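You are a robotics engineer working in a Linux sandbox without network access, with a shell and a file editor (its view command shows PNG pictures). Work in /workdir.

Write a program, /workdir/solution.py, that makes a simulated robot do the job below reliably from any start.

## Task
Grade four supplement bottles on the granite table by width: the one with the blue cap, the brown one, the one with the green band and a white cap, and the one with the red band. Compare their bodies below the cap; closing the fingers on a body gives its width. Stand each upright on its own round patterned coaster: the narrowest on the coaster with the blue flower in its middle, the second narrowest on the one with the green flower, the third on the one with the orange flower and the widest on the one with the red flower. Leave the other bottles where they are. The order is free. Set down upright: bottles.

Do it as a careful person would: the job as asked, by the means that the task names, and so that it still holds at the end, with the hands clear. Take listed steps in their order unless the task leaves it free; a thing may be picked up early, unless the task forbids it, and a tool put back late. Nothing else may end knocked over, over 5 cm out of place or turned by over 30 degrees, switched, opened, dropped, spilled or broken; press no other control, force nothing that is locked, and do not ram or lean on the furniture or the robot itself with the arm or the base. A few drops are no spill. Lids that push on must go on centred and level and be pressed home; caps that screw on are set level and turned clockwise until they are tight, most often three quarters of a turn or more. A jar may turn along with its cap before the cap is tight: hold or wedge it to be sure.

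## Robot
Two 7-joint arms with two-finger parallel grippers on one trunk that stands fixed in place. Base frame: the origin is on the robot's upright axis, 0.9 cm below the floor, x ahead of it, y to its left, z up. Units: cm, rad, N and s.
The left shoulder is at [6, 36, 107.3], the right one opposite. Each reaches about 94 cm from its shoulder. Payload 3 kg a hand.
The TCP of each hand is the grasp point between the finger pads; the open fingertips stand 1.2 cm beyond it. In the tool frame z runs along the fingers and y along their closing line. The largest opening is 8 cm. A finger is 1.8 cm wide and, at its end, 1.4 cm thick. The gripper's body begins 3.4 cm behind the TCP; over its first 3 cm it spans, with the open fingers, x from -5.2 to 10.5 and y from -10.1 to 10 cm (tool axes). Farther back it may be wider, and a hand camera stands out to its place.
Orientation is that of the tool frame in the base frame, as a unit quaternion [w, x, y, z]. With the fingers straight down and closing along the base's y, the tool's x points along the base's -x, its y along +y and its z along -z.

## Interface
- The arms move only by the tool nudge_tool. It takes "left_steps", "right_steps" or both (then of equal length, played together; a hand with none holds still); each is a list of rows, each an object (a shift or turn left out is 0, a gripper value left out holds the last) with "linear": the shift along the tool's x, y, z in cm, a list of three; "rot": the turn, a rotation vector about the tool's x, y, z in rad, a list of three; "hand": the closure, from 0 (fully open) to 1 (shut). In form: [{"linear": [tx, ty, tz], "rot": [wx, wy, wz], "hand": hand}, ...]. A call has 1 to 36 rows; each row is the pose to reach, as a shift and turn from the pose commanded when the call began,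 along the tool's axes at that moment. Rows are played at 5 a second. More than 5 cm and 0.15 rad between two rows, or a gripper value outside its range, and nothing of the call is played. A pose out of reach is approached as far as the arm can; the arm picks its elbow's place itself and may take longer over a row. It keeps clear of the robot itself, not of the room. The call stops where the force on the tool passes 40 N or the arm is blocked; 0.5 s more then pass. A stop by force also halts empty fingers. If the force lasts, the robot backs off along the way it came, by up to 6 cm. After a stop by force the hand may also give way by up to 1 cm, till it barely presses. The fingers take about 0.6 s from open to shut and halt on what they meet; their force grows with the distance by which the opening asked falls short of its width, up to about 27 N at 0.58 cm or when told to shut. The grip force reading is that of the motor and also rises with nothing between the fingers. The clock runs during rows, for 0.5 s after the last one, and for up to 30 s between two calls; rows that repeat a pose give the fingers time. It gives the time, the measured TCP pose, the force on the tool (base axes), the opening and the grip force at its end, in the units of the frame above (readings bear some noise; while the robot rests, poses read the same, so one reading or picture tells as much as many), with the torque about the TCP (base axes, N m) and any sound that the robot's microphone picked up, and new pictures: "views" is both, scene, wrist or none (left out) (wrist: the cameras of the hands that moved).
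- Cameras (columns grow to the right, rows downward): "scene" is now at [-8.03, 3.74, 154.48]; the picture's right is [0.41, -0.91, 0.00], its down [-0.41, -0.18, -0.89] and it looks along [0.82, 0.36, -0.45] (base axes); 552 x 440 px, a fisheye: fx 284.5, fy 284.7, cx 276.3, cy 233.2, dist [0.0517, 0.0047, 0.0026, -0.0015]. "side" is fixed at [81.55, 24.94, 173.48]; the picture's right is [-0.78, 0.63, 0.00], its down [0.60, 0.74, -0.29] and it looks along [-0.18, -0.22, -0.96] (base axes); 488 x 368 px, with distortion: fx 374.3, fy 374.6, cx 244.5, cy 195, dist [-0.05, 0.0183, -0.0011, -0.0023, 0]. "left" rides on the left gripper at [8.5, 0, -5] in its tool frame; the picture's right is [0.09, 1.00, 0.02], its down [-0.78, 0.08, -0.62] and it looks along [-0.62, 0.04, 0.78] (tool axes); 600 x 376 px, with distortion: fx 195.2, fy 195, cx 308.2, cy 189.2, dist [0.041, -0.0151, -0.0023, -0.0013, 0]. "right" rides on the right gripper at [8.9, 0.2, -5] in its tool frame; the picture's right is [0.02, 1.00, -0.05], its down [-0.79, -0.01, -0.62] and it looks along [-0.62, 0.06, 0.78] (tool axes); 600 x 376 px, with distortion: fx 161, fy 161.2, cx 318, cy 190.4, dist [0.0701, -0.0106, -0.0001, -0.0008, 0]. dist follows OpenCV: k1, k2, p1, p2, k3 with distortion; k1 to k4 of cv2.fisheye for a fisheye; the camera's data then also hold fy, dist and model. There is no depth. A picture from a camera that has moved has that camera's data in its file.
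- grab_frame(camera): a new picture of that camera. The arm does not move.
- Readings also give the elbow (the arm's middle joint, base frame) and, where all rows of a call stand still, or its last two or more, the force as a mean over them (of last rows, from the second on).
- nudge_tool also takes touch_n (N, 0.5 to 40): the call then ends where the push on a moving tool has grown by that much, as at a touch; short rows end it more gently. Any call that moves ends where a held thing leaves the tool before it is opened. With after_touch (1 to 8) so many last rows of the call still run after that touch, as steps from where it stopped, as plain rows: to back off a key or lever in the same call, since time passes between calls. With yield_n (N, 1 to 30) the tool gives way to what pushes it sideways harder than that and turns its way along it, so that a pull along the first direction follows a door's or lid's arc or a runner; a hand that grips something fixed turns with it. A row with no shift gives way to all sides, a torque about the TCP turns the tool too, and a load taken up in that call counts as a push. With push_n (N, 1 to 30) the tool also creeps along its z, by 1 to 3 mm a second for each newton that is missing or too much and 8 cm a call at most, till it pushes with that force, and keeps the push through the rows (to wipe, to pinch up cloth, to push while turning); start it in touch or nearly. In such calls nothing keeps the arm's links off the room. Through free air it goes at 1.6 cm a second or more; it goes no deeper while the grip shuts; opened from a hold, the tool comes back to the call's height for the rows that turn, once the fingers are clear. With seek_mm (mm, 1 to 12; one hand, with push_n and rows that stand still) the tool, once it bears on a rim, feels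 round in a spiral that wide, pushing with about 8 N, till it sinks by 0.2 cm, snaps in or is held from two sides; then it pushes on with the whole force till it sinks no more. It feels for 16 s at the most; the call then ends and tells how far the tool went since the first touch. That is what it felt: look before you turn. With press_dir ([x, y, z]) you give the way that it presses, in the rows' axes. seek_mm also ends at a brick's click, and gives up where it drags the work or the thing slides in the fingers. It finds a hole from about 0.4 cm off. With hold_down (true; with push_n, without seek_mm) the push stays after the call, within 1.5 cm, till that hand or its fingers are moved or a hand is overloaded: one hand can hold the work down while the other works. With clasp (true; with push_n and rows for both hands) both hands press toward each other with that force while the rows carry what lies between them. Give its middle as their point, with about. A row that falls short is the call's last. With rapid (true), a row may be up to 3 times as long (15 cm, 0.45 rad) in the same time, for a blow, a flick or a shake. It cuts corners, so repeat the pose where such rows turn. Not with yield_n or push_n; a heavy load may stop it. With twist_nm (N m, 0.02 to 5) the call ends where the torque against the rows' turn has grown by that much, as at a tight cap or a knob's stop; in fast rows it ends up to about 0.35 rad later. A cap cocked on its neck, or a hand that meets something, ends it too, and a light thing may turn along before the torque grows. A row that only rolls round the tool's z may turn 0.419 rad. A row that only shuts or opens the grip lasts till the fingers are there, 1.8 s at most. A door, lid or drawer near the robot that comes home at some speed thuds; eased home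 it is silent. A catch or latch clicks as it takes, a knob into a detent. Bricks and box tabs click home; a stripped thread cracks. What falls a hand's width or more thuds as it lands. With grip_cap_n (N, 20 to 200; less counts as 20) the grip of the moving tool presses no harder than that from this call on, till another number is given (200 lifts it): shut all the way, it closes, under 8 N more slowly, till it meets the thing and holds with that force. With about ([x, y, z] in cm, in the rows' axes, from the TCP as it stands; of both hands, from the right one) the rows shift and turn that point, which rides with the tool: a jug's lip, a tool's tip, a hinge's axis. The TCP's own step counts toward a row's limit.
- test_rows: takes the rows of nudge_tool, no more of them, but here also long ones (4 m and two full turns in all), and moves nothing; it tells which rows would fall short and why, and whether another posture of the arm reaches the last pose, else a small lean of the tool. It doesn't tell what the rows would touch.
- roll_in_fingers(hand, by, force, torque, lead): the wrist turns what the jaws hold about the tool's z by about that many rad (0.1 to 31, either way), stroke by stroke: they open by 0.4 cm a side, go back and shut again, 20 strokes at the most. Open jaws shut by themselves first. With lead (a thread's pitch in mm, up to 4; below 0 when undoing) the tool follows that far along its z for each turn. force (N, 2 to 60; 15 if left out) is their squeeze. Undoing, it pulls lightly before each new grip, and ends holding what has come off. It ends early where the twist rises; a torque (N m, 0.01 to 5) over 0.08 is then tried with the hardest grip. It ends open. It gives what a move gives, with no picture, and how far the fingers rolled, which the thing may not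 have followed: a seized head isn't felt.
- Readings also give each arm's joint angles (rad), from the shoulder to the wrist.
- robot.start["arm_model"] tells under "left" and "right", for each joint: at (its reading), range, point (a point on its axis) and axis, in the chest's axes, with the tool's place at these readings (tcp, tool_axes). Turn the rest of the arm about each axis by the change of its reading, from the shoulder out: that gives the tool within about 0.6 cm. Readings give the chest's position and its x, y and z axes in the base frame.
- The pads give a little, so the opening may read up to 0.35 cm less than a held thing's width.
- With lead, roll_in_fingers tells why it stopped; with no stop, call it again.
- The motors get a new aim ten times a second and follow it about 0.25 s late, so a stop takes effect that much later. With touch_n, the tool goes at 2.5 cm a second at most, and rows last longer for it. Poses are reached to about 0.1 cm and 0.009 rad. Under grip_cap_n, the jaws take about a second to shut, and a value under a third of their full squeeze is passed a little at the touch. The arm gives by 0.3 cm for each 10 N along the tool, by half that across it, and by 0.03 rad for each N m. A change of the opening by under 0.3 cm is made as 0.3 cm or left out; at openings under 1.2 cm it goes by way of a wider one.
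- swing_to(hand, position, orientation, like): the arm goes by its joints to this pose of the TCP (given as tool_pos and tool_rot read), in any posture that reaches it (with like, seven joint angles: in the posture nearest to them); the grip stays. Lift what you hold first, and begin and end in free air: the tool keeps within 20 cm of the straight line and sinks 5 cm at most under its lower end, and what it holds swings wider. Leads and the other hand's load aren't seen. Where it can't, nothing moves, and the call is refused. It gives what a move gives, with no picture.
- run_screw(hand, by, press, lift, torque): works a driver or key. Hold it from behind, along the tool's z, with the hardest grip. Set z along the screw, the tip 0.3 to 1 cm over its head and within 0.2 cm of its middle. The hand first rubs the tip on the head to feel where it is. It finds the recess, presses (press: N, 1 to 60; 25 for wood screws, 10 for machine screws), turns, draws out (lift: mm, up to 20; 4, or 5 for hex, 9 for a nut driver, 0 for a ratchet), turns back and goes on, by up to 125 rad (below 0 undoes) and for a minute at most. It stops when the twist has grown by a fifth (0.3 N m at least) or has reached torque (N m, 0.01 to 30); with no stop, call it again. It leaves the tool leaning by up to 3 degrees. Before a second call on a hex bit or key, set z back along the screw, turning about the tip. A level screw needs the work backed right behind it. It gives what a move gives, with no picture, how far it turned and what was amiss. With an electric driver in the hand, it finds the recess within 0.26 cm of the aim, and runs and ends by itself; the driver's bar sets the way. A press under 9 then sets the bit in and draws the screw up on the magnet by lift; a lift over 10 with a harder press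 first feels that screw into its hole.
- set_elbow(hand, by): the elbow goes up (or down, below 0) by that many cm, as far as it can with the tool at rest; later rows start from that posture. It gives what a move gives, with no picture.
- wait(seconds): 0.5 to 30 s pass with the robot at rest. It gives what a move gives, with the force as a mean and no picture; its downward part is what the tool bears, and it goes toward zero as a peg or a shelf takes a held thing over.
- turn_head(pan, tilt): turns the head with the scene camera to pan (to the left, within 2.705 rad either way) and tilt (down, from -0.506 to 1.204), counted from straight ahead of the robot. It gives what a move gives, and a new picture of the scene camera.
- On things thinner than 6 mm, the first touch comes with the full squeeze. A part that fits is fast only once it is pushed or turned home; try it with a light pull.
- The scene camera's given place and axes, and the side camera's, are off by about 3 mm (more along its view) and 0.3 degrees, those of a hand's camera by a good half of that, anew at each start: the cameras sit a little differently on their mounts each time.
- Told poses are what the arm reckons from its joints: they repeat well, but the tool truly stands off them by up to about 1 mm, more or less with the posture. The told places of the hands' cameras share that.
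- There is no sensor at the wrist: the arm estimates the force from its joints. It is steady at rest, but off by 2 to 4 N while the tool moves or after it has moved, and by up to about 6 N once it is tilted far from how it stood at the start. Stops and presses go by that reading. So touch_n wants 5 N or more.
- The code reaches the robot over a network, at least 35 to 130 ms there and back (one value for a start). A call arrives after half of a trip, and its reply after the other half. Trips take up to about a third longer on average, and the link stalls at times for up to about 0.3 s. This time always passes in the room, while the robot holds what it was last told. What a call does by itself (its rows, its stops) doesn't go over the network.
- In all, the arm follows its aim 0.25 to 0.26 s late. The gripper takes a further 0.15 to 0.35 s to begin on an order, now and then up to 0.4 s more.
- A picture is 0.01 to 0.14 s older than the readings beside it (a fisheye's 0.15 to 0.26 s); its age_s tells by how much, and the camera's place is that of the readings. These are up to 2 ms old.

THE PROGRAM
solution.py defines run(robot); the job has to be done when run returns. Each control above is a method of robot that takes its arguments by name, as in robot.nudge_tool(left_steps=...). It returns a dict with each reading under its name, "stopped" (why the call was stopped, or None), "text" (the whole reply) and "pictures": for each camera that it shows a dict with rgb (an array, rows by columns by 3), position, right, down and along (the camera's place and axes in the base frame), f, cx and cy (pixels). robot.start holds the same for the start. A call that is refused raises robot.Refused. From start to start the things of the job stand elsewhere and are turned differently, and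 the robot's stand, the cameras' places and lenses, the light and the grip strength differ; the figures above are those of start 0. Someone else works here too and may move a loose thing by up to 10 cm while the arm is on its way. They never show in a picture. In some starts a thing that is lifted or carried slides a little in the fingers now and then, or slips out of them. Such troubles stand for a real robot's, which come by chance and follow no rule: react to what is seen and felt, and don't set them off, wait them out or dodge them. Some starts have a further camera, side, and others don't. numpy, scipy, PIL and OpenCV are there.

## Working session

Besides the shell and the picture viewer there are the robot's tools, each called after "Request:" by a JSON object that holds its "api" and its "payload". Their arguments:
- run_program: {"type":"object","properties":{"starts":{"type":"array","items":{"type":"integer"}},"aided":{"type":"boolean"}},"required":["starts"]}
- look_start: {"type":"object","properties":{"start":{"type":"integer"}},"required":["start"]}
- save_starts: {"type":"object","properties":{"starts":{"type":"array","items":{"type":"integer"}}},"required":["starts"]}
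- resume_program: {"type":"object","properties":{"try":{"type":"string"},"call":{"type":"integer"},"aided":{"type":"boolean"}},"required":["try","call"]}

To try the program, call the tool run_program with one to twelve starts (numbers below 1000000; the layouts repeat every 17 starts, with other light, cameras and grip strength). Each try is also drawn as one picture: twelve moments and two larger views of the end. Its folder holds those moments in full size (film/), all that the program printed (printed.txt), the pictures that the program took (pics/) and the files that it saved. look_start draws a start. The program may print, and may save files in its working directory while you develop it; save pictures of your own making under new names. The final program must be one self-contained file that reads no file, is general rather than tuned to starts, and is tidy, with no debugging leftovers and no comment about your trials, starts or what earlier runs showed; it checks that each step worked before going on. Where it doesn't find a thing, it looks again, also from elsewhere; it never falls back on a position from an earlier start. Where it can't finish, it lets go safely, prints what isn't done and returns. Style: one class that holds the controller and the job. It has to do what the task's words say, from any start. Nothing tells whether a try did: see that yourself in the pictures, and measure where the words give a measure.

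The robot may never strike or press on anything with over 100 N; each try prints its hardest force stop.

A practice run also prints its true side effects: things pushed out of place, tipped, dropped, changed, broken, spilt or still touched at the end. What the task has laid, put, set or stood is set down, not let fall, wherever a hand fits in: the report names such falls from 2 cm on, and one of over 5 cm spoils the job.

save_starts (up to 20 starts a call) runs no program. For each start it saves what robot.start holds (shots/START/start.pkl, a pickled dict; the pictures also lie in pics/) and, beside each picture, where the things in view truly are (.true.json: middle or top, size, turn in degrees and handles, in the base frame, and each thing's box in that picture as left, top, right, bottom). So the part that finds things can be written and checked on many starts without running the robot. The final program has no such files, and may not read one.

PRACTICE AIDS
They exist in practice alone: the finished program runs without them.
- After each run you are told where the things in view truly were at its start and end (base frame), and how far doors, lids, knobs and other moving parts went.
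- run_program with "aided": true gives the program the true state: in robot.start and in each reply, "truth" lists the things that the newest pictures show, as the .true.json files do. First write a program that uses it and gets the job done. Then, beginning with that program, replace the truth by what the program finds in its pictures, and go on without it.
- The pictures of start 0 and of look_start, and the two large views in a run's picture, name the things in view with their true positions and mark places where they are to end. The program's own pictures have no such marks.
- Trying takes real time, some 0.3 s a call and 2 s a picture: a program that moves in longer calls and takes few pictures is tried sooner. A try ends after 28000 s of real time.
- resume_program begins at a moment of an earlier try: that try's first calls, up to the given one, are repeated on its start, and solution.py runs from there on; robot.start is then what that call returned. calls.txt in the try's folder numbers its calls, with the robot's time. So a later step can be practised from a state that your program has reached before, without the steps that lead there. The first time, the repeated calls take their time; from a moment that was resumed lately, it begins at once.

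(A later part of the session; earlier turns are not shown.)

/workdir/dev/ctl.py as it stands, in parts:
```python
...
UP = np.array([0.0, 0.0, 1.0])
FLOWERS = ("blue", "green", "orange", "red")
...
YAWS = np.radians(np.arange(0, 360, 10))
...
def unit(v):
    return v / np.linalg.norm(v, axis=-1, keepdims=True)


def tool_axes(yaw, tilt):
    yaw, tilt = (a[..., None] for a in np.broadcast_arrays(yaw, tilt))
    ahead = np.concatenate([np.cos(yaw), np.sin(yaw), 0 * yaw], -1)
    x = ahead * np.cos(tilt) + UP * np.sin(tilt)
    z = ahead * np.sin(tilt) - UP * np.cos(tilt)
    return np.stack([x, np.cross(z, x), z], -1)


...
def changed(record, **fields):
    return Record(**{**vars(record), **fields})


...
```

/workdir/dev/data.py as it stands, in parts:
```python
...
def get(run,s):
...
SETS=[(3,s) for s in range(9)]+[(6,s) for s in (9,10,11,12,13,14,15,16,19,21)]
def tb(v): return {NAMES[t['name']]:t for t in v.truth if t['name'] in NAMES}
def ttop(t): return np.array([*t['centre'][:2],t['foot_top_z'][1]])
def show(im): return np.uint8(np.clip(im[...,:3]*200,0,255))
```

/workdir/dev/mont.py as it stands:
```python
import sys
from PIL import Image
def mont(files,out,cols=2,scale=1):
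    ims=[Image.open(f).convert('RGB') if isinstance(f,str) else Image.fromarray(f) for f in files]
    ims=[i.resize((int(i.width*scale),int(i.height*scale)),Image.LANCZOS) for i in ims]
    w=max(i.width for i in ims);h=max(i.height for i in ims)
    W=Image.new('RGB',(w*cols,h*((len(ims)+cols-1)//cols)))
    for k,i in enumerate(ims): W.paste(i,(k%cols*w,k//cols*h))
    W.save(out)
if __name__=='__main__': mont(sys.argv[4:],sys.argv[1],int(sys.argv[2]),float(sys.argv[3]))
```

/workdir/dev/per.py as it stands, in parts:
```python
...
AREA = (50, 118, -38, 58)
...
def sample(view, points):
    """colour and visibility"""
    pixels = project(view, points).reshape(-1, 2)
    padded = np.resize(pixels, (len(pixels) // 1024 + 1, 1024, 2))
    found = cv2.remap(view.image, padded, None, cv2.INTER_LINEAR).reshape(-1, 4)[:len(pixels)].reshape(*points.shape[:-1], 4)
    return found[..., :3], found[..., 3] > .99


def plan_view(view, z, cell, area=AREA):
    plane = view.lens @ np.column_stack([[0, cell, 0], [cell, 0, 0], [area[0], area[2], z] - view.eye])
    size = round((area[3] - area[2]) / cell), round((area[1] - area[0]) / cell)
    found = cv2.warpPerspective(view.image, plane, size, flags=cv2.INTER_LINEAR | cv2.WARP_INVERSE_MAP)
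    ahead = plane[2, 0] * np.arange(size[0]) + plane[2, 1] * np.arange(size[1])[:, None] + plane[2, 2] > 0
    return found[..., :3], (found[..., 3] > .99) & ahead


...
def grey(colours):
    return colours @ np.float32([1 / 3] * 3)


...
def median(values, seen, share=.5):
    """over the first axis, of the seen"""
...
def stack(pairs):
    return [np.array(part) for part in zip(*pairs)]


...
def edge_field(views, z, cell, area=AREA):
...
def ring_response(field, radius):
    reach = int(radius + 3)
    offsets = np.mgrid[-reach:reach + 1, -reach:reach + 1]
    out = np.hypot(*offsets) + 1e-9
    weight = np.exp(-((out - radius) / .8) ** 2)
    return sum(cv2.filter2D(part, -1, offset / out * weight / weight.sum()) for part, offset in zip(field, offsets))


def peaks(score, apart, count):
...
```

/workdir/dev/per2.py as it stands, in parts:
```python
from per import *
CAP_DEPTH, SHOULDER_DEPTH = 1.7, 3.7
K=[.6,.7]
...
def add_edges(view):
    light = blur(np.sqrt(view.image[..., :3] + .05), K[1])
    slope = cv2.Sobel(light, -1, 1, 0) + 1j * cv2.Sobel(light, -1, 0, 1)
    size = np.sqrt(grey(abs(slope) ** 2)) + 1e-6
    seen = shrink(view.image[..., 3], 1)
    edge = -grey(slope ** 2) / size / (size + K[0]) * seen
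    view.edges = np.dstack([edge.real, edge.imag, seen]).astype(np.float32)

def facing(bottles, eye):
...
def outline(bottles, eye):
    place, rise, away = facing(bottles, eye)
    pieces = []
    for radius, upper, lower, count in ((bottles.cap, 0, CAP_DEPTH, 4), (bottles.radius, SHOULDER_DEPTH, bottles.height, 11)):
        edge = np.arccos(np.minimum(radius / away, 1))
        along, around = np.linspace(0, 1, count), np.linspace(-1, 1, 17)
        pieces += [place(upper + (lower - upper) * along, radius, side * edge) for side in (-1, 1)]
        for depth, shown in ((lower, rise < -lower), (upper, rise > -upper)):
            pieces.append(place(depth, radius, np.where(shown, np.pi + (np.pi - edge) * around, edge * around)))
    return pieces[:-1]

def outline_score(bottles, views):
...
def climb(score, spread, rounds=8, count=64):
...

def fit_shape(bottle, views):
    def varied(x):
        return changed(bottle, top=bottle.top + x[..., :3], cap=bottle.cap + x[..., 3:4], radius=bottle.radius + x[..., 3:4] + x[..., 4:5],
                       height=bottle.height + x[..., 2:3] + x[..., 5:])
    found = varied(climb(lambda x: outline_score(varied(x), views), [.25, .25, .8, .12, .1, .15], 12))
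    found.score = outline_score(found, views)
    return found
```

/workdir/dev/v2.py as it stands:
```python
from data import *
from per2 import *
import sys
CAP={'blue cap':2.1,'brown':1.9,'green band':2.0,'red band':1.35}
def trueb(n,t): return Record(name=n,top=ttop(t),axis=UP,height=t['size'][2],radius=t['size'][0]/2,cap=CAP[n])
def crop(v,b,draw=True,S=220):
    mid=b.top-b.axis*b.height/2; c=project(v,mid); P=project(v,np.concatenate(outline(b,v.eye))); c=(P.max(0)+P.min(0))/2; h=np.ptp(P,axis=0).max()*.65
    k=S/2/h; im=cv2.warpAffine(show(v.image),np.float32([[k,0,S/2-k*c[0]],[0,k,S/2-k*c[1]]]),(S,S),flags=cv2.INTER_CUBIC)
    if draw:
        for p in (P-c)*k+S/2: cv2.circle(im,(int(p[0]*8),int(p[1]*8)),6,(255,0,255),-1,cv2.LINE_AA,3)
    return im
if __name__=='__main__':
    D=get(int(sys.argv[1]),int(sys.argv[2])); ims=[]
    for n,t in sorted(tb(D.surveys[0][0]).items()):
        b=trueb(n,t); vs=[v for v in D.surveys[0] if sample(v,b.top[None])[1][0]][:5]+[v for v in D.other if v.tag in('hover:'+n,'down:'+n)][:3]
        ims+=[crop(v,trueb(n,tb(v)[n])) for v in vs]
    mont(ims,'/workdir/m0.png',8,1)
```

View /workdir/m0.png

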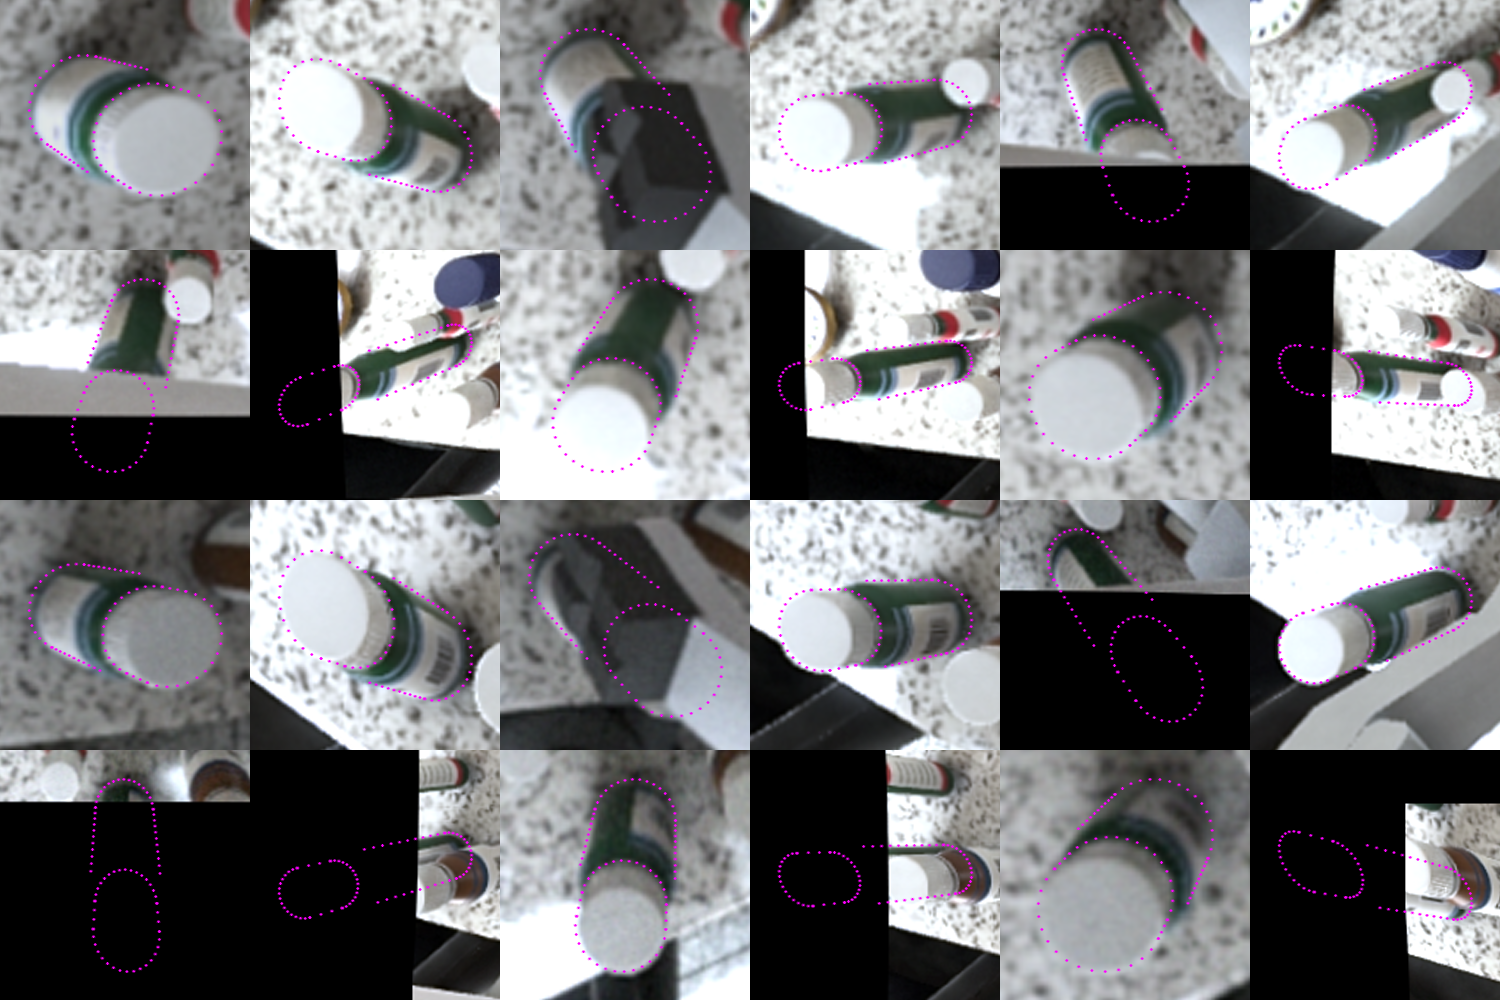

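```bash
cd /workdir/dev; cat > v4.py <<'E'
from v2 import *
rows={}
dep=np.arange(0,11.3,.1)
for k in SETS:
    D=get(*k); vs=D.surveys[0]
    for n,t in sorted(tb(vs[0]).items()):
        b=trueb(n,t); C=[];W=[]
        for v in vs:
            place,rise,away=facing(b,v.eye)
            r=np.interp(dep,[0,1.8,1.85,2.4,3.2],[b.cap,b.cap,b.cap,b.cap,b.radius])
            for a in(-.6,0,.6):
                c,s=sample(v,place(dep,r,a)); C.append(c); W.append(s&(away/rise>.5))
        rows.setdefault(n,[]).append(median(np.array(C),np.array(W)))
im=np.concatenate([np.concatenate([np.array(r),np.zeros((1,len(dep),3))]) for r in rows.values()]).transpose(1,0,2)
im=cv2.resize(show(im),None,fx=20,fy=7,interpolation=cv2.INTER_NEAREST)
for d in range(12): im[d*70:d*70+1,::4]=(255,0,255)
mont([im],'/workdir/m0.png',1)
for n,r in rows.items():
    r=np.float32(r)
    for lo,hi in((3,14),(28,34)):
        h=cv2.cvtColor(r[:,lo:hi].mean(1)[None],cv2.COLOR_RGB2HSV)[0]; print(n,lo,'H',np.sort(h[:,0]).round(),'S',h[:,1].min().round(2),h[:,1].max().round(2),'V',h[:,2].min().round(2),h[:,2].max().round(2))
E
time python v4.py
```

```text
blue cap 3 H [228. 229. 230. 231. 231. 231. 232. 232. 232. 232. 232. 233. 233. 234. 234. 235. 235. 236. 236.] S 0.33 0.52 V 0.34 0.52
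blue cap 28 H [ 47. 165. 185. 187. 203. 205. 206. 211. 211. 213. 213. 213. 213. 216. 220. 220. 224. 232. 257.] S 0.01 0.12 V 0.87 1.34
brown 3 H [ 16.  26.  36.  40.  56.  59.  67.  74.  99. 180. 193. 202. 202. 204. 204. 214. 222. 224. 252.] S 0.01 0.06 V 0.72 1.22
brown 28 H [  5.   6.   8.   8.   8.   9.   9.  10.  10.  12.  12.  13.  14.  14.  16.  23.  24. 355. 356.] S 0.21 0.48 V 0.29 0.49
green band 3 H [ 15.  27.  46.  51.  85. 130. 141. 155. 177. 195. 195. 196. 198. 202. 202. 203. 205. 210. 357.] S 0.01 0.05 V 0.7 1.2
green band 28 H [171. 173. 175. 175. 176. 179. 180. 185. 185. 186. 186. 188. 188. 189. 190. 191. 191. 193. 194.] S 0.21 0.32 V 0.36 0.66
red band 3 H [  0.  32.  39.  46.  87.  91. 145. 164. 164. 171. 176. 182. 205. 216. 216. 225. 245. 292. 332.] S 0.0 0.05 V 0.72 1.08
red band 28 H [  1.   3.   3.   4.   5.   6. 349. 350. 351. 351. 352. 354. 356. 357. 357. 357. 358. 358. 360.] S 0.29 0.54 V 0.64 0.99
real	0m7.802s
user	0m8.178s
sys	0m1.420s
```

View /workdir/m0.png

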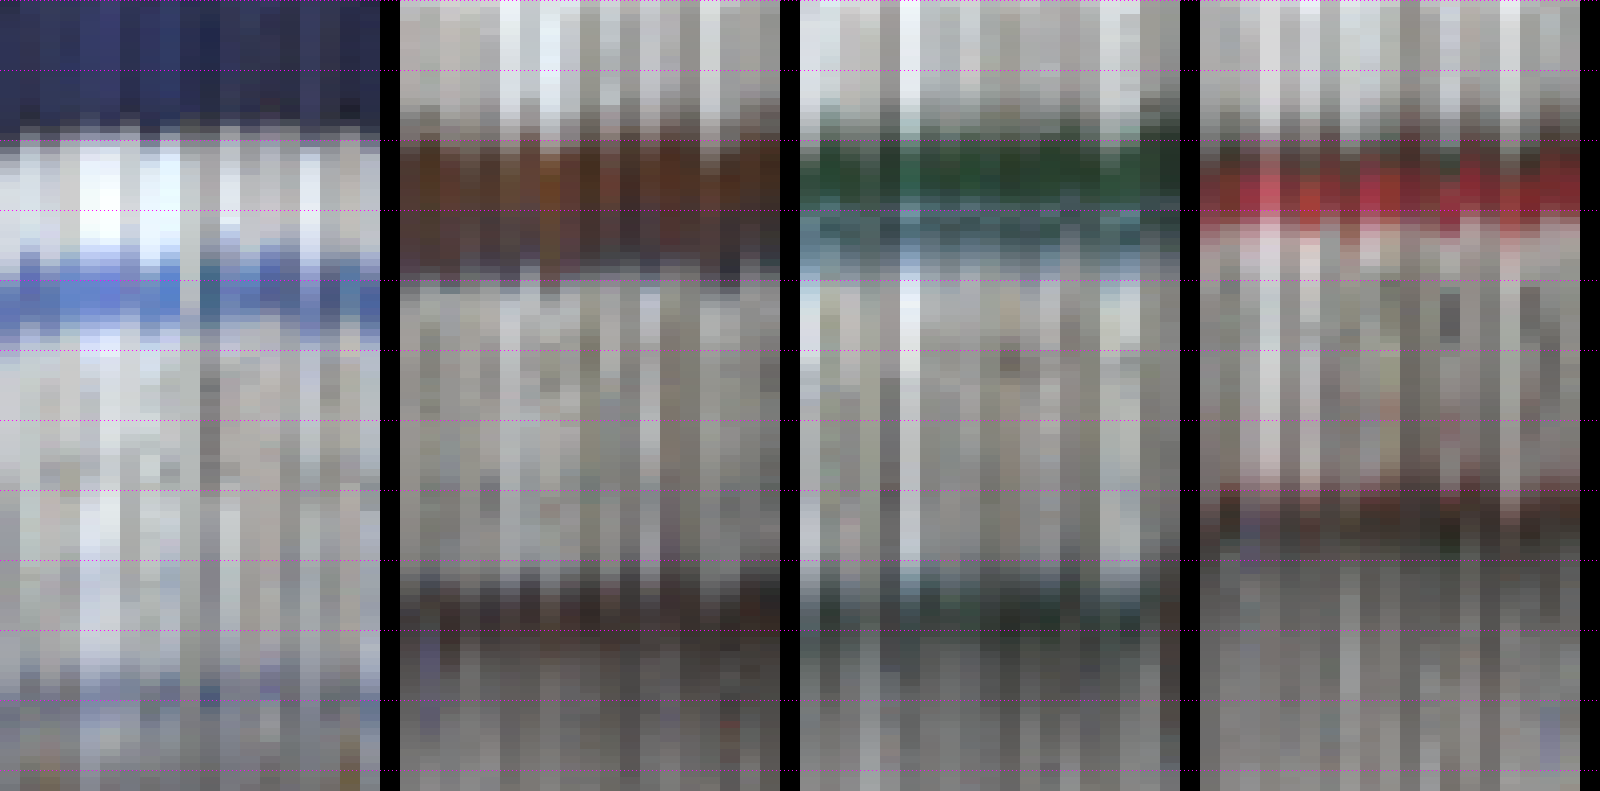

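```bash
cd /workdir/dev; python - <<'E'
s=open('per2.py').read()
s=s.replace("CAP_DEPTH, SHOULDER_DEPTH = 1.7, 3.7","CAP_DEPTH, SHOULDER_DEPTH, BEVEL = 1.85, 3.7, .15")
s=s.replace("((bottles.cap, 0, CAP_DEPTH, 4), (bottles.radius, SHOULDER_DEPTH, bottles.height, 11))","((bottles.cap, BEVEL, CAP_DEPTH, 4), (bottles.radius, SHOULDER_DEPTH, bottles.height - BEVEL, 11))")
s=s[:s.index("def fit_shape")]+'''
WHITE = (1, 1, 1)
LOOKS = {"blue cap": ((.24, .26, .43), WHITE), "brown": (WHITE, (.42, .27, .22)),
         "green band": (WHITE, (.23, .36, .29)), "red band": (WHITE, (.72, .29, .32))}

def likeness(colours, reference):
    ratio = np.log((colours + .05) / (np.float32(reference) + .05))
    tone = ratio - .8 * grey(ratio)[..., None]
    return np.exp(-grey(tone ** 2) / .13 ** 2)

def colour_score(bottles, views):
    total, count = 0, 0
    for view in views:
        place, angles = facing(bottles, view.eye)[0], np.linspace(-.8, .8, 4)
        colours, seen = sample(view, np.stack([place(.6, .6 * bottles.cap, 3 * angles), place(2.8, .95 * bottles.radius, angles)], -2))
        total, count = total + (likeness(colours, LOOKS[bottles.name]) * seen).sum(-2), count + seen.sum(-2)
    return np.sqrt((total / (count + .4 * len(views))).prod(-1))

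def match(bottles, views):
    return outline_score(bottles, views) * colour_score(bottles, views)

def round_things(views, table):
    cell, total = .25, 0
    for height in np.arange(5, 13.6, .5):
        field = edge_field(views, table + height, cell)
        total = total + np.max([ring_response(field, radius / cell) ** 2 * radius ** .6 for radius in np.arange(1.2, 2.7, .2)], 0) ** 1.5
    return [np.array([AREA[0] + i * cell, AREA[2] + j * cell, table]) for i, j in peaks(total, 2.5 / cell, 14)]

def fit_shape(bottle, views):
    def varied(x):
        return changed(bottle, top=bottle.top + x[..., :3], cap=bottle.cap + x[..., 3:4], radius=bottle.radius + x[..., 3:4] + x[..., 4:5],
                       height=bottle.height + x[..., 2:3] + x[..., 5:])
    found = varied(climb(lambda x: outline_score(varied(x), views), [.15, .15, .3, .08, .1, .2], 10))
    found.score = match(found, views)
    return found

def identify(views, spots):
    height, cap = (a.reshape(-1, 1) for a in np.meshgrid(np.arange(6.5, 13, .25), np.arange(1.1, 2.5, .15)))
    guesses = [[Record(name=name, top=spot + height * UP, axis=UP, height=height, cap=cap, radius=1.22 * cap) for spot in spots] for name in LOOKS]
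    scores = np.array([[match(guess, views) for guess in row] for row in guesses])
    found = {}
    for i, j in zip(*linear_sum_assignment(np.log(np.maximum(scores.max(2), .01)), maximize=True)):
        k, guess = scores[i, j].argmax(), guesses[i][j]
        found[guess.name] = fit_shape(changed(guess, top=guess.top[k], height=height[k], cap=cap[k], radius=1.22 * cap[k]), views)
    return found, scores.max(2)
'''
s=s.replace("from per import *","from per import *\nfrom scipy.optimize import linear_sum_assignment")
open('per2.py','w').write(s)
E
cat > t2.py <<'E'
from data import *
from per2 import *
from v2 import trueb
import sys
E={}
for k in SETS[int(sys.argv[1])::2]:
  D=get(*k)
  for q,vs in enumerate((D.surveys[0],D.surveys[-1])[:len(D.surveys)]):
    for v in vs: add_edges(v)
    t0=time.time(); sp=round_things(vs,D.z); t1=time.time(); F,S=identify(vs,sp); o=[]; t2=time.time()
    own={n:int(np.argmin([np.linalg.norm((s-ttop(t))[:2]) for s in sp])) for n,t in tb(vs[-1]).items()}
    rest=[j for j in range(len(sp)) if j not in own.values()]
    for i,n in enumerate(LOOKS):
        T=trueb(n,tb(vs[-1])[n]); b=F[n]
        e=np.r_[b.top-T.top,b.cap-T.cap,b.radius-T.radius,b.height-T.height,b.score]
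        if not q: E.setdefault(n,[]).append(e)
        o.append('%s #%d %.3f/%.3f (%.3f %.3f)%s'%(n[:3],own[n],S[i,own[n]],b.score,max(S[i,j] for m,j in own.items() if m!=n),S[i,rest].max(),' ERR'+str(e[:3]) if abs(e[:3]).max()>.3 else ''))
    print(D.name,q,' | '.join(o),'%.1f %.1f'%(t1-t0,t2-t1))
for n,e in E.items(): print(n,np.mean(e,0),np.std(e,0))
E
export OMP_NUM_THREADS=1; (python t2.py 0 > o0.txt 2>&1 & python t2.py 1 > o1.txt 2>&1; wait); cat o0.txt o1.txt
```

```text
3_0 0 blu #0 0.276/0.307 (0.013 0.005) | bro #2 0.175/0.188 (0.105 0.011) | gre #1 0.194/0.212 (0.043 0.012) | red #3 0.121/0.144 (0.045 0.009) 1.6 1.7
3_2 0 blu #0 0.267/0.310 (0.013 0.009) | bro #1 0.208/0.212 (0.102 0.022) | gre #2 0.180/0.205 (0.053 0.019) | red #3 0.167/0.164 (0.066 0.018) 1.5 1.7
3_4 0 blu #0 0.250/0.284 (0.018 0.018) | bro #1 0.179/0.178 (0.109 0.013) | gre #2 0.176/0.187 (0.067 0.017) | red #3 0.124/0.152 (0.047 0.008) 1.6 1.8
3_6 0 blu #0 0.276/0.297 (0.015 0.028) | bro #1 0.204/0.248 (0.105 0.011) | gre #2 0.202/0.209 (0.056 0.012) | red #3 0.158/0.146 (0.058 0.015) 1.6 1.8
3_8 0 blu #0 0.247/0.310 (0.018 0.010) | bro #1 0.207/0.244 (0.112 0.017) | gre #2 0.180/0.200 (0.087 0.021) | red #3 0.191/0.181 (0.073 0.017) 1.6 1.8
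6_10 0 blu #0 0.257/0.278 (0.013 0.022) | bro #1 0.219/0.254 (0.075 0.024) | gre #2 0.201/0.240 (0.054 0.016) | red #3 0.096/0.102 (0.081 0.019) 1.5 1.7
6_10 1 blu #0 0.237/0.274 (0.014 0.022) | bro #2 0.166/0.205 (0.097 0.026) | gre #1 0.146/0.205 (0.082 0.017) | red #3 0.119/0.121 (0.057 0.015) 1.5 1.7
6_12 0 blu #0 0.250/0.323 (0.012 0.013) | bro #2 0.165/0.193 (0.095 0.015) | gre #3 0.176/0.208 (0.089 0.013) | red #1 0.188/0.168 (0.051 0.012) 1.5 1.8
6_12 1 blu #0 0.256/0.280 (0.013 0.014) | bro #1 0.143/0.213 (0.069 0.014) | gre #2 0.123/0.162 (0.071 0.015) | red #4 0.095/0.110 (0.044 0.012) 1.5 1.7
6_14 0 blu #0 0.255/0.294 (0.012 0.027) | bro #2 0.164/0.179 (0.102 0.016) | gre #1 0.195/0.217 (0.046 0.018) | red #3 0.112/0.116 (0.041 0.013) 1.5 1.7
6_14 1 blu #0 0.244/0.281 (0.020 0.041) | bro #2 0.132/0.167 (0.086 0.016) | gre #1 0.141/0.159 (0.065 0.016) | red #5 0.099/0.103 (0.034 0.014) 1.5 1.7
6_16 0 blu #0 0.277/0.299 (0.017 0.014) | bro #2 0.207/0.242 (0.138 0.016) | gre #1 0.206/0.213 (0.058 0.020) | red #4 0.160/0.171 (0.049 0.005) 1.5 1.7
6_16 1 blu #0 0.259/0.292 (0.017 0.043) | bro #1 0.151/0.187 (0.120 0.015) | gre #2 0.152/0.180 (0.041 0.023) | red #4 0.130/0.136 (0.035 0.007) 1.5 1.7
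6_21 0 blu #0 0.201/0.253 (0.012 0.013) | bro #1 0.136/0.171 (0.111 0.006) | gre #2 0.139/0.156 (0.050 0.015) | red #5 0.130/0.147 (0.030 0.007) 1.5 1.7
6_21 1 blu #0 0.225/0.279 (0.023 0.009) | bro #2 0.093/0.135 (0.085 0.010) | gre #1 0.144/0.199 (0.055 0.012) | red #3 0.097/0.125 (0.020 0.008) 1.3 1.7
blue cap [-0.06 -0.06 -0.03  0.01  0.02 -0.22  0.3 ] [0.03 0.05 0.08 0.01 0.02 0.05 0.02]
brown [-0.08  0.01 -0.04  0.01 -0.09 -0.43  0.21] [0.03 0.07 0.08 0.01 0.05 0.36 0.03]
green band [-0.09 -0.01  0.01 -0.02 -0.05 -0.51  0.2 ] [0.05 0.07 0.08 0.01 0.05 0.38 0.02]
red band [-0.08 -0.01  0.04 -0.05 -0.   -0.33  0.15] [0.05 0.07 0.12 0.01 0.04 0.38 0.02]
3_1 0 blu #0 0.303/0.330 (0.017 0.015) | bro #2 0.215/0.232 (0.145 0.016) | gre #1 0.209/0.235 (0.077 0.021) | red #3 0.156/0.151 (0.048 0.023) 1.6 1.8
3_3 0 blu #0 0.294/0.315 (0.014 0.041) | bro #1 0.162/0.198 (0.101 0.024) | gre #3 0.144/0.160 (0.037 0.021) | red #2 0.141/0.179 (0.042 0.034) 1.5 1.7
3_5 0 blu #0 0.286/0.328 (0.015 0.011) | bro #1 0.218/0.263 (0.131 0.017) | gre #2 0.186/0.203 (0.066 0.026) | red #3 0.181/0.225 (0.053 0.024) 1.5 1.7
3_7 0 blu #0 0.295/0.315 (0.014 0.016) | bro #1 0.219/0.246 (0.106 0.010) | gre #2 0.200/0.233 (0.055 0.019) | red #3 0.107/0.125 (0.058 0.005) 1.5 1.8
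6_9 0 blu #0 0.246/0.253 (0.013 0.019) | bro #1 0.201/0.222 (0.124 0.022) | gre #2 0.173/0.167 (0.058 0.018) | red #3 0.136/0.135 (0.048 0.006) 1.6 1.8
6_9 1 blu #0 0.257/0.280 (0.018 0.061) | bro #2 0.142/0.177 (0.107 0.024) | gre #1 0.158/0.181 (0.079 0.020) | red #3 0.118/0.126 (0.037 0.007) 1.6 1.8
6_11 0 blu #0 0.231/0.288 (0.013 0.010) | bro #2 0.162/0.195 (0.094 0.028) | gre #1 0.180/0.207 (0.069 0.013) | red #4 0.114/0.121 (0.041 0.024) 1.6 1.7
6_11 1 blu #0 0.236/0.269 (0.012 0.037) | bro #3 0.155/0.195 (0.083 0.023) | gre #1 0.146/0.187 (0.064 0.015) | red #4 0.091/0.138 (0.046 0.016) 1.6 1.8
6_13 0 blu #0 0.218/0.286 (0.011 0.014) | bro #1 0.197/0.208 (0.097 0.018) | gre #2 0.164/0.176 (0.061 0.014) | red #5 0.126/0.131 (0.063 0.011) 1.5 1.7
6_13 1 blu #0 0.226/0.282 (0.014 0.016) | bro #2 0.125/0.185 (0.093 0.024) | gre #1 0.134/0.149 (0.072 0.016) | red #3 0.115/0.136 (0.043 0.008) ERR[-0.06 -0.06  0.32] 1.6 1.7
6_15 0 blu #0 0.260/0.305 (0.017 0.021) | bro #2 0.178/0.209 (0.112 0.014) | gre #1 0.213/0.204 (0.064 0.013) | red #3 0.143/0.160 (0.049 0.011) 1.5 1.7
6_15 1 blu #0 0.271/0.321 (0.017 0.020) | bro #1 0.180/0.209 (0.103 0.016) | gre #3 0.059/0.062 (0.062 0.025) ERR[-1.15  0.72  0.51] | red #2 0.122/0.159 (0.047 0.011) 1.5 1.7
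6_19 0 blu #0 0.262/0.297 (0.015 0.029) | bro #1 0.180/0.202 (0.116 0.014) | gre #2 0.143/0.156 (0.059 0.011) | red #3 0.138/0.177 (0.044 0.002) 1.4 1.7
6_19 1 blu #0 0.227/0.304 (0.017 0.030) | bro #2 0.106/0.151 (0.075 0.031) | gre #1 0.161/0.203 (0.037 0.014) | red #3 0.083/0.133 (0.026 0.008) ERR[ 0.07 -0.09  0.44] 1.4 1.7
blue cap [-0.03 -0.07 -0.01 -0.    0.02 -0.21  0.3 ] [0.08 0.05 0.09 0.01 0.02 0.04 0.02]
brown [-0.06 -0.03  0.01 -0.01 -0.08 -0.6   0.22] [0.06 0.05 0.06 0.01 0.03 0.3  0.02]
green band [-0.07 -0.03  0.03 -0.03 -0.04 -0.47  0.19] [0.08 0.05 0.07 0.02 0.05 0.32 0.03]
red band [-0.07 -0.03  0.08 -0.06 -0.04 -0.33  0.16] [0.08 0.06 0.1  0.02 0.06 0.39 0.03]
```

```bash
cd /workdir/dev; python - <<'E'
s=open('per2.py').read()
a=s.index("def fit_shape"); b=s.index("def identify")
s=s[:a]+'''def fit_shape(bottle, views):
    def varied(x):
        return changed(bottle, top=bottle.top + x[..., :3], height=bottle.height + x[..., 2:3],
                       cap=bottle.cap + x[..., 3:4], radius=bottle.radius + x[..., 3:4] + x[..., 4:])
    found = varied(climb(lambda x: outline_score(varied(x), views), [.15, .15, .25, .08, .1]))
    return changed(found, height=found.height[0], cap=found.cap[0], radius=found.radius[0], score=match(found, views))

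def fit_pose(bottle, views, shift, turn=0):
    def varied(x):
        axis = unit(bottle.axis + x[..., 3:])
        return changed(bottle, top=bottle.top + x[..., :3] + SHOULDER_DEPTH * (axis - bottle.axis), axis=axis)
    found = varied(climb(lambda x: match(varied(x), views), [*shift, turn, turn, turn], 10))
    return changed(found, score=match(found, views))

def find_lying(bottle, views, table):
    x, y, yaw = (a.ravel() for a in np.meshgrid(np.arange(*AREA[:2], .8), np.arange(*AREA[2:], .8), YAWS[::2]))
    tops, axes = np.c_[x, y, 0 * x + table + bottle.radius + .2], tool_axes(yaw, 0.)[..., 0]
    for score, count in ((colour_score, 3000), (match, 6)):
        best = np.argsort(-score(changed(bottle, top=tops, axis=axes), views))[:count]
        tops, axes = tops[best], axes[best]
    return [fit_pose(changed(bottle, top=top, axis=axis), views, (.3, .3, .3), .1) for top, axis in zip(tops, axes)]

'''+s[b:]
open('per2.py','w').write(s)
E
cat > t3.py <<'E'
from data import *
from per2 import *
from v2 import trueb,crop
import sys
R=[]; rng=np.random.default_rng(1); ims=[]
for k in SETS[9:][int(sys.argv[1])::2]:
  D=get(*k)
  for v in sum(D.surveys,[])+D.other: add_edges(v)
  F=identify(D.surveys[0],round_things(D.surveys[0],D.z))[0]
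  for q,vs in enumerate(D.surveys[1:]):
    G=identify(vs,round_things(vs,D.z))[0]; o=[]
    for n in LOOKS:
        t=tb(vs[-1])[n]; b=fit_pose(changed(F[n],top=G[n].top),vs,(.2,.2,.2),.08)
        o.append('%s %.2f tilt %.0f/%.0f %s'%(n[:3],b.score/F[n].score,np.degrees(np.arccos(b.axis[2])),t['tilt'],b.top-ttop(t)))
        if t['tilt']>5 or q==0 and n!='blue cap':
            t0=time.time(); L=find_lying(F[n],vs,D.z); l=max(L,key=lambda l:l.score); print('   lying',n,np.array([l.score/F[n].score for l in L]),l.top-l.axis*l.height/2-t['centre'],l.axis,round(time.time()-t0,1))
            if t['tilt']>5: ims+=[crop(v,max(l,b,key=lambda l:l.score)) for v in vs]
    print(D.name,q,' | '.join(o))
  for v in D.other:
    tag,n=v.tag.split(':')
    if tag in('hover','down','open'):
        t=tb(v)[n]; b=changed(F[n],top=ttop(t)); f=fit_pose(b,[v],(.25,.25,0)); neg=[]
        for _ in range(5):
            a=rng.uniform(0,7); neg.append(fit_pose(changed(b,top=b.top+rng.uniform(1.5,7)*np.array([np.cos(a),np.sin(a),0])),[v],(.25,.25,0)).score)
        R.append((tag,n,f.score/F[n].score,np.linalg.norm(f.top-b.top),max(neg)/F[n].score,t['tilt']))
for tag in('hover','down','open'):
    for n in LOOKS:
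        r=np.array([x[2:] for x in R if x[:2]==(tag,n) and x[-1]<3]); print(tag,n,np.sort(r[:,0])[:4],'off',np.sort(r[:,1])[-3:],'neg',np.sort(r[:,2])[-3:])
if ims: mont(ims,'/workdir/m0.png',8)
E
export OMP_NUM_THREADS=1; (python t3.py 0 > o0.txt 2>&1 & python t3.py 1 > o1.txt 2>&1; wait); cat o0.txt o1.txt
```

```text
   lying brown [0.18 0.19 0.17 0.12 0.14 0.13] [10.98 -8.88 -2.86] [ 0.16  0.99 -0.06] 4.0
   lying green band [0.25 0.14 0.18 0.23 0.17 0.15] [-7.2  49.62 -2.93] [-0.74 -0.59  0.33] 3.9
   lying red band [0.19 0.19 0.17 0.16 0.2  0.23] [-0.11  0.08 -3.56] [-0.72  0.63  0.31] 4.0
6_9 0 blu 1.13 tilt 0/0 [-0.11 -0.07  0.09] | bro 0.88 tilt 2/0 [-0.23 -0.08 -0.1 ] | gre 1.15 tilt 5/0 [-0.1   0.13  0.21] | red 0.83 tilt 1/0 [-0.17  0.01  0.06]
   lying brown [0.23 0.25 0.18 0.32 0.23 0.19] [29.07 43.16 -2.76] [-0.12 -0.96 -0.24] 3.5
   lying green band [0.16 0.14 0.13 0.15 0.14 0.15] [ 2.27 -0.93 -2.86] [-0.91  0.36 -0.2 ] 3.5
   lying red band [0.42 0.35 0.32 0.35 0.27 0.27] [24.45 26.73 -2.85] [-0.06 -1.   -0.01] 3.5
6_11 0 blu 0.92 tilt 0/0 [-0.02 -0.16  0.02] | bro 1.04 tilt 2/0 [-0.07 -0.05  0.11] | gre 0.95 tilt 1/0 [-0.02 -0.09  0.2 ] | red 1.04 tilt 2/0 [-0.1  -0.06  0.23]
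6_11 1 blu 1.00 tilt 1/0 [-0.03 -0.12  0.09] | bro 1.15 tilt 2/0 [-0.12 -0.11 -0.03] | gre 0.90 tilt 1/0 [-0.01 -0.15  0.21] | red 1.17 tilt 1/0 [-0.13 -0.07  0.04]
   lying brown [0.15 0.17 0.13 0.18 0.18 0.14] [-0.13 -0.57 -2.61] [-0.06  1.    0.07] 3.6
   lying green band [0.22 0.15 0.19 0.15 0.13 0.22] [-10.25  40.46  -3.51] [-0.81 -0.53  0.27] 3.6
   lying red band [0.21 0.28 0.19 0.25 0.27 0.19] [ 0.11 -0.14 -2.56] [-0.29  0.93  0.23] 3.6
6_13 0 blu 1.05 tilt 1/0 [-0.13  0.02  0.23] | bro 0.89 tilt 0/0 [-0.17 -0.1   0.11] | gre 0.99 tilt 2/0 [-0.14 -0.02  0.27] | red 1.18 tilt 3/0 [-0.12 -0.01  0.2 ]
   lying brown [0.14 0.12 0.13 0.12 0.12 0.11] [-2.14 -1.18 -2.71] [ 0.9   0.39 -0.18] 3.5
   lying green band [0.5  0.83 0.83 0.83 0.37 0.5 ] [ 0.11 -0.08 -0.07] [ 0.86 -0.5   0.01] 3.5
   lying red band [0.19 0.18 0.16 0.18 0.17 0.22] [ 21.54 -28.77  -2.46] [-0.7   0.69  0.19] 3.5
6_15 0 blu 1.04 tilt 0/0 [ 0.11 -0.03 -0.15] | bro 1.02 tilt 2/0 [ 0.09  0.02 -0.04] | gre 0.20 tilt 10/90 [-1.1   1.18  0.28] | red 1.00 tilt 1/0 [0.07 0.   0.  ]
   lying brown [0.26 0.22 0.28 0.18 0.17 0.18] [-0.07  0.79 -3.06] [-0.   -0.96 -0.29] 3.9
   lying green band [0.21 0.21 0.19 0.2  0.19 0.19] [-0.51  0.2  -3.25] [ 0.98  0.17 -0.05] 3.7
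   lying red band [0.16 0.16 0.18 0.12 0.16 0.11] [ 0.04 -0.11 -3.4 ] [-0.9   0.27  0.34] 3.8
6_19 0 blu 1.08 tilt 1/0 [-0.06 -0.05  0.09] | bro 0.82 tilt 1/0 [-0.06 -0.06  0.12] | gre 1.36 tilt 3/0 [-0.08  0.09  0.13] | red 0.76 tilt 3/0 [-0.16  0.09  0.27]
hover blue cap [0.74 0.82 0.89 0.94] off [0.15 0.16 0.18] neg [0.18 0.8  0.85]
hover brown [0.92 0.94 1.04 1.08] off [0.25 0.32 0.37] neg [0.16 0.18 1.14]
hover green band [0.88 1.09 1.14 1.21] off [0.33 0.35 0.39] neg [0.33 0.68 0.87]
hover red band [0.62 0.96 1.11 1.15] off [0.31 0.34 0.51] neg [0.12 0.78 0.84]
down blue cap [0.42 0.43 0.58 0.63] off [0.19 0.25 0.27] neg [0.14 0.35 0.43]
down brown [0.19 0.28 0.33 0.37] off [0.63 0.73 0.8 ] neg [0.16 0.26 0.86]
down green band [0.   0.28 0.86 0.96] off [0.2  0.23 0.4 ] neg [0.17 0.19 0.64]
down red band [0.39 0.64 0.7  0.73] off [0.54 0.54 0.76] neg [0.21 0.26 0.34]
open blue cap [0.82 1.09 1.14 1.22] off [0.1  0.15 0.18] neg [0.05 0.08 0.13]
open brown [1.05 1.07 1.09 1.2 ] off [0.04 0.15 0.23] neg [0.07 0.08 0.18]
open green band [0.84 0.97 1.02 1.28] off [0.19 0.26 0.27] neg [0.07 0.07 0.11]
open red band [0.61 1.18 1.25 1.39] off [0.04 0.11 0.41] neg [0.01 0.04 0.14]
   lying brown [0.12 0.15 0.09 0.11 0.08 0.09] [ 9.79 -9.43 -2.44] [-0.01  1.   -0.08] 3.9
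   lying green band [0.17 0.18 0.18 0.18 0.16 0.19] [-0.33 -0.78 -3.31] [-0.08 -0.95  0.31] 3.8
   lying red band [0.4  0.34 0.4  0.41 0.35 0.3 ] [26.72 12.99 -3.84] [-0.94 -0.28  0.21] 3.7
6_10 0 blu 1.04 tilt 1/0 [-0.12 -0.05 -0.03] | bro 0.87 tilt 1/0 [-0.1  -0.04 -0.03] | gre 0.96 tilt 4/0 [-0.16  0.05 -0.01] | red 1.30 tilt 3/0 [-0.13  0.14  0.24]
   lying brown [0.1  0.14 0.16 0.16 0.17 0.14] [29.13 49.72 -3.09] [-0.12 -0.98  0.12] 3.6
   lying green band [0.18 0.12 0.11 0.1  0.1  0.13] [-2.18  0.61 -2.  ] [ 0.89 -0.19 -0.41] 3.7
   lying red band [0.17 0.19 0.21 0.15 0.18 0.21] [18.3  39.38 -1.51] [-0.08  1.    0.03] 3.6
6_12 0 blu 1.01 tilt 0/0 [-0.02 -0.08 -0.03] | bro 1.15 tilt 3/0 [-0.03  0.   -0.03] | gre 0.94 tilt 1/0 [-0.04 -0.04  0.  ] | red 1.05 tilt 0/0 [-0.04 -0.11  0.2 ]
6_12 1 blu 0.93 tilt 1/0 [-0.03 -0.01 -0.05] | bro 1.19 tilt 0/0 [-0.04 -0.11 -0.05] | gre 0.79 tilt 1/0 [-0.08 -0.09  0.03] | red 0.71 tilt 0/0 [-0.08 -0.12 -0.1 ]
   lying brown [0.19 0.17 0.17 0.17 0.1  0.1 ] [27.3  -0.46 -1.3 ] [0.94 0.29 0.17] 3.6
   lying green band [0.15 0.13 0.13 0.15 0.14 0.1 ] [ 2.22 -0.65 -2.23] [-0.96  0.24 -0.17] 3.5
   lying red band [0.27 0.19 0.17 0.19 0.26 0.25] [36.28 34.92 -2.85] [-0.08 -0.98 -0.16] 3.5
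6_14 0 blu 1.03 tilt 1/0 [-0.07 -0.09  0.08] | bro 1.04 tilt 2/0 [-0.15 -0.07 -0.03] | gre 1.00 tilt 2/0 [-0.09 -0.09  0.08] | red 1.00 tilt 0/0 [-0.09 -0.09  0.24]
6_14 1 blu 0.96 tilt 1/0 [-0.06 -0.03  0.12] | bro 0.96 tilt 3/0 [-0.11  0.01  0.09] | gre 0.84 tilt 3/0 [-0.01 -0.    0.14] | red 0.79 tilt 1/0 [-0.08 -0.1   0.4 ]
   lying brown [0.11 0.11 0.11 0.12 0.1  0.09] [ 6.92 -6.19 -2.1 ] [ 0.65  0.75 -0.1 ] 3.4
   lying green band [0.16 0.17 0.17 0.16 0.15 0.18] [-1.03 -2.91 -3.19] [ 0.21  0.97 -0.11] 3.5
   lying red band [0.28 0.21 0.22 0.17 0.26 0.18] [31.3   8.51 -3.37] [-0.13 -0.95 -0.29] 3.8
6_16 0 blu 1.02 tilt 1/0 [ 0.    0.03 -0.02] | bro 0.83 tilt 1/0 [-0.01 -0.02  0.02] | gre 0.98 tilt 1/0 [-0.11 -0.1   0.04] | red 0.92 tilt 5/0 [-0.12  0.2   0.22]
   lying brown [0.2  0.21 0.18 0.2  0.21 0.12] [15.05 11.72 -3.95] [0.99 0.12 0.09] 3.8
   lying green band [0.14 0.17 0.15 0.11 0.12 0.13] [-0.35 -0.03 -3.28] [ 0.95  0.27 -0.17] 3.8
   lying red band [0.35 0.19 0.19 0.35 0.2  0.26] [27.77 13.67 -3.53] [ 0.22 -0.92 -0.32] 3.6
6_21 0 blu 1.17 tilt 0/0 [-0.04 -0.05  0.03] | bro 0.84 tilt 1/0 [-0.14 -0.06  0.1 ] | gre 1.36 tilt 2/0 [-0.05 -0.03  0.28] | red 0.90 tilt 3/0 [-0.17  0.1   0.29]
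hover blue cap [0.54 0.66 1.04 1.14] off [0.21 0.21 0.22] neg [0.31 0.32 0.6 ]
hover brown [0.85 1.02 1.13 1.2 ] off [0.17 0.19 0.31] neg [0.23 1.2  1.49]
hover green band [0.98 1.04 1.11 1.22] off [0.21 0.24 0.54] neg [0.21 0.4  1.47]
hover red band [0.83 1.02 1.02 1.06] off [0.34 0.36 0.43] neg [0.1  0.12 0.26]
down blue cap [0.   0.6  0.65 0.69] off [0.13 0.15 0.4 ] neg [0.21 0.22 0.25]
down brown [0.   0.   0.   0.62] off [0.4 0.4 0.4] neg [0.23 0.26 0.4 ]
down green band [0.   0.34 0.85 0.87] off [0.29 0.4  0.53] neg [0.21 0.3  0.82]
down red band [0.   0.15 0.36 0.5 ] off [0.4  0.57 0.84] neg [0.08 0.08 1.11]
open blue cap [0.88 0.89 1.13 1.22] off [0.12 0.13 0.18] neg [0.26 0.26 0.33]
open brown [0.86 1.04 1.2  1.25] off [0.07 0.15 0.19] neg [0.08 0.09 0.11]
open green band [0.9  0.92 1.02 1.12] off [0.11 0.14 0.18] neg [0.1  0.1  0.14]
open red band [0.78 0.83 0.97 1.2 ] off [0.13 0.28 0.29] neg [0.02 0.02 0.71]
```

View /workdir/m0.png

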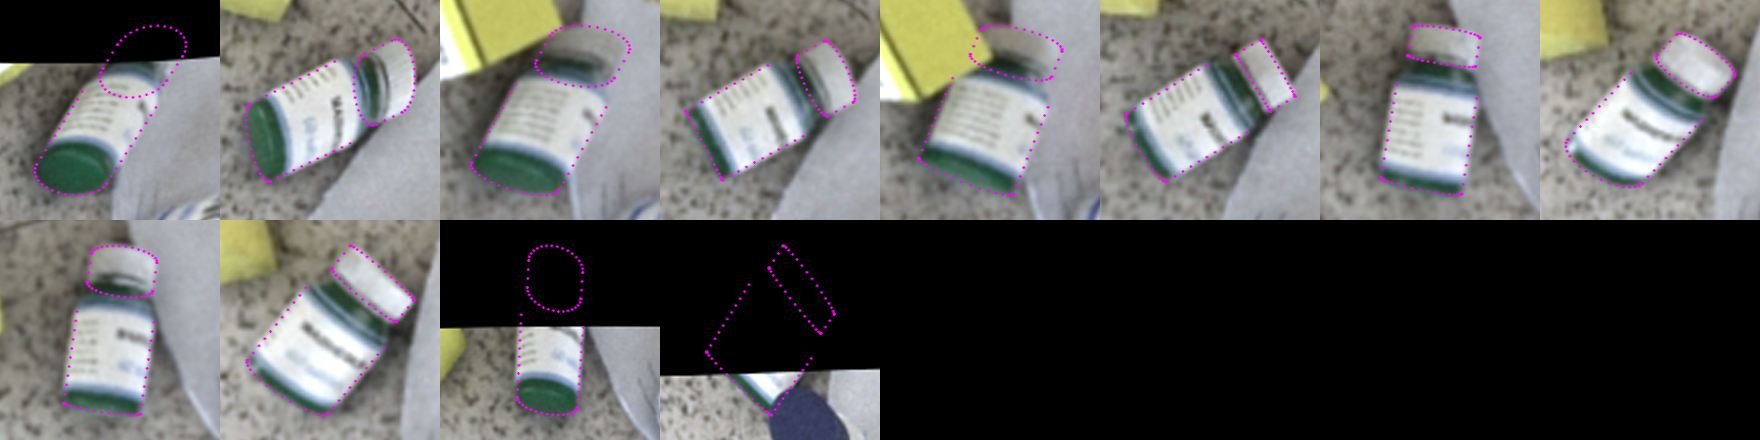

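```bash
cd /workdir/dev; cat > v5.py <<'E'
from v2 import *
def tco(v):
    c=[t for t in v.truth if t['name']=='tile coaster']; c.sort(key=lambda t:-t['centre'][1]); x=lambda t:t['centre'][0]
    return dict(zip(FLOWERS,[ttop(t) for t in sorted(c[:2],key=x)+sorted(c[2:],key=x)]))
if __name__=='__main__':
  ims=[]
  for k in SETS[9:]:
    D=get(*k)
    for vs in (D.surveys[0],D.surveys[-1]):
        for f,c in tco(vs[-1]).items():
            ims.append(show(median(*stack(plan_view(v,c[2],.1,(c[0]-7,c[0]+7,c[1]-7,c[1]+7)) for v in vs))))
    last=[a for a,b in zip(D.other,D.other[1:]) if b.tag.startswith('open')][-4:]
    for v in last+last[:1]*(4-len(last)) if last else [D.other[0]]*4:
        c=min(tco(v).values(),key=lambda c:np.linalg.norm(c-v.state[v.hand+'_tool_pos']))
        im,s=plan_view(v,c[2],.1,(c[0]-7,c[0]+7,c[1]-7,c[1]+7)); ims.append(show(im*(.4+.6*s[...,None])))
  mont(ims,'/workdir/m0.png',12,1)
E
time python v5.py
```

```text
real	0m8.315s
user	0m8.558s
sys	0m1.321s
```

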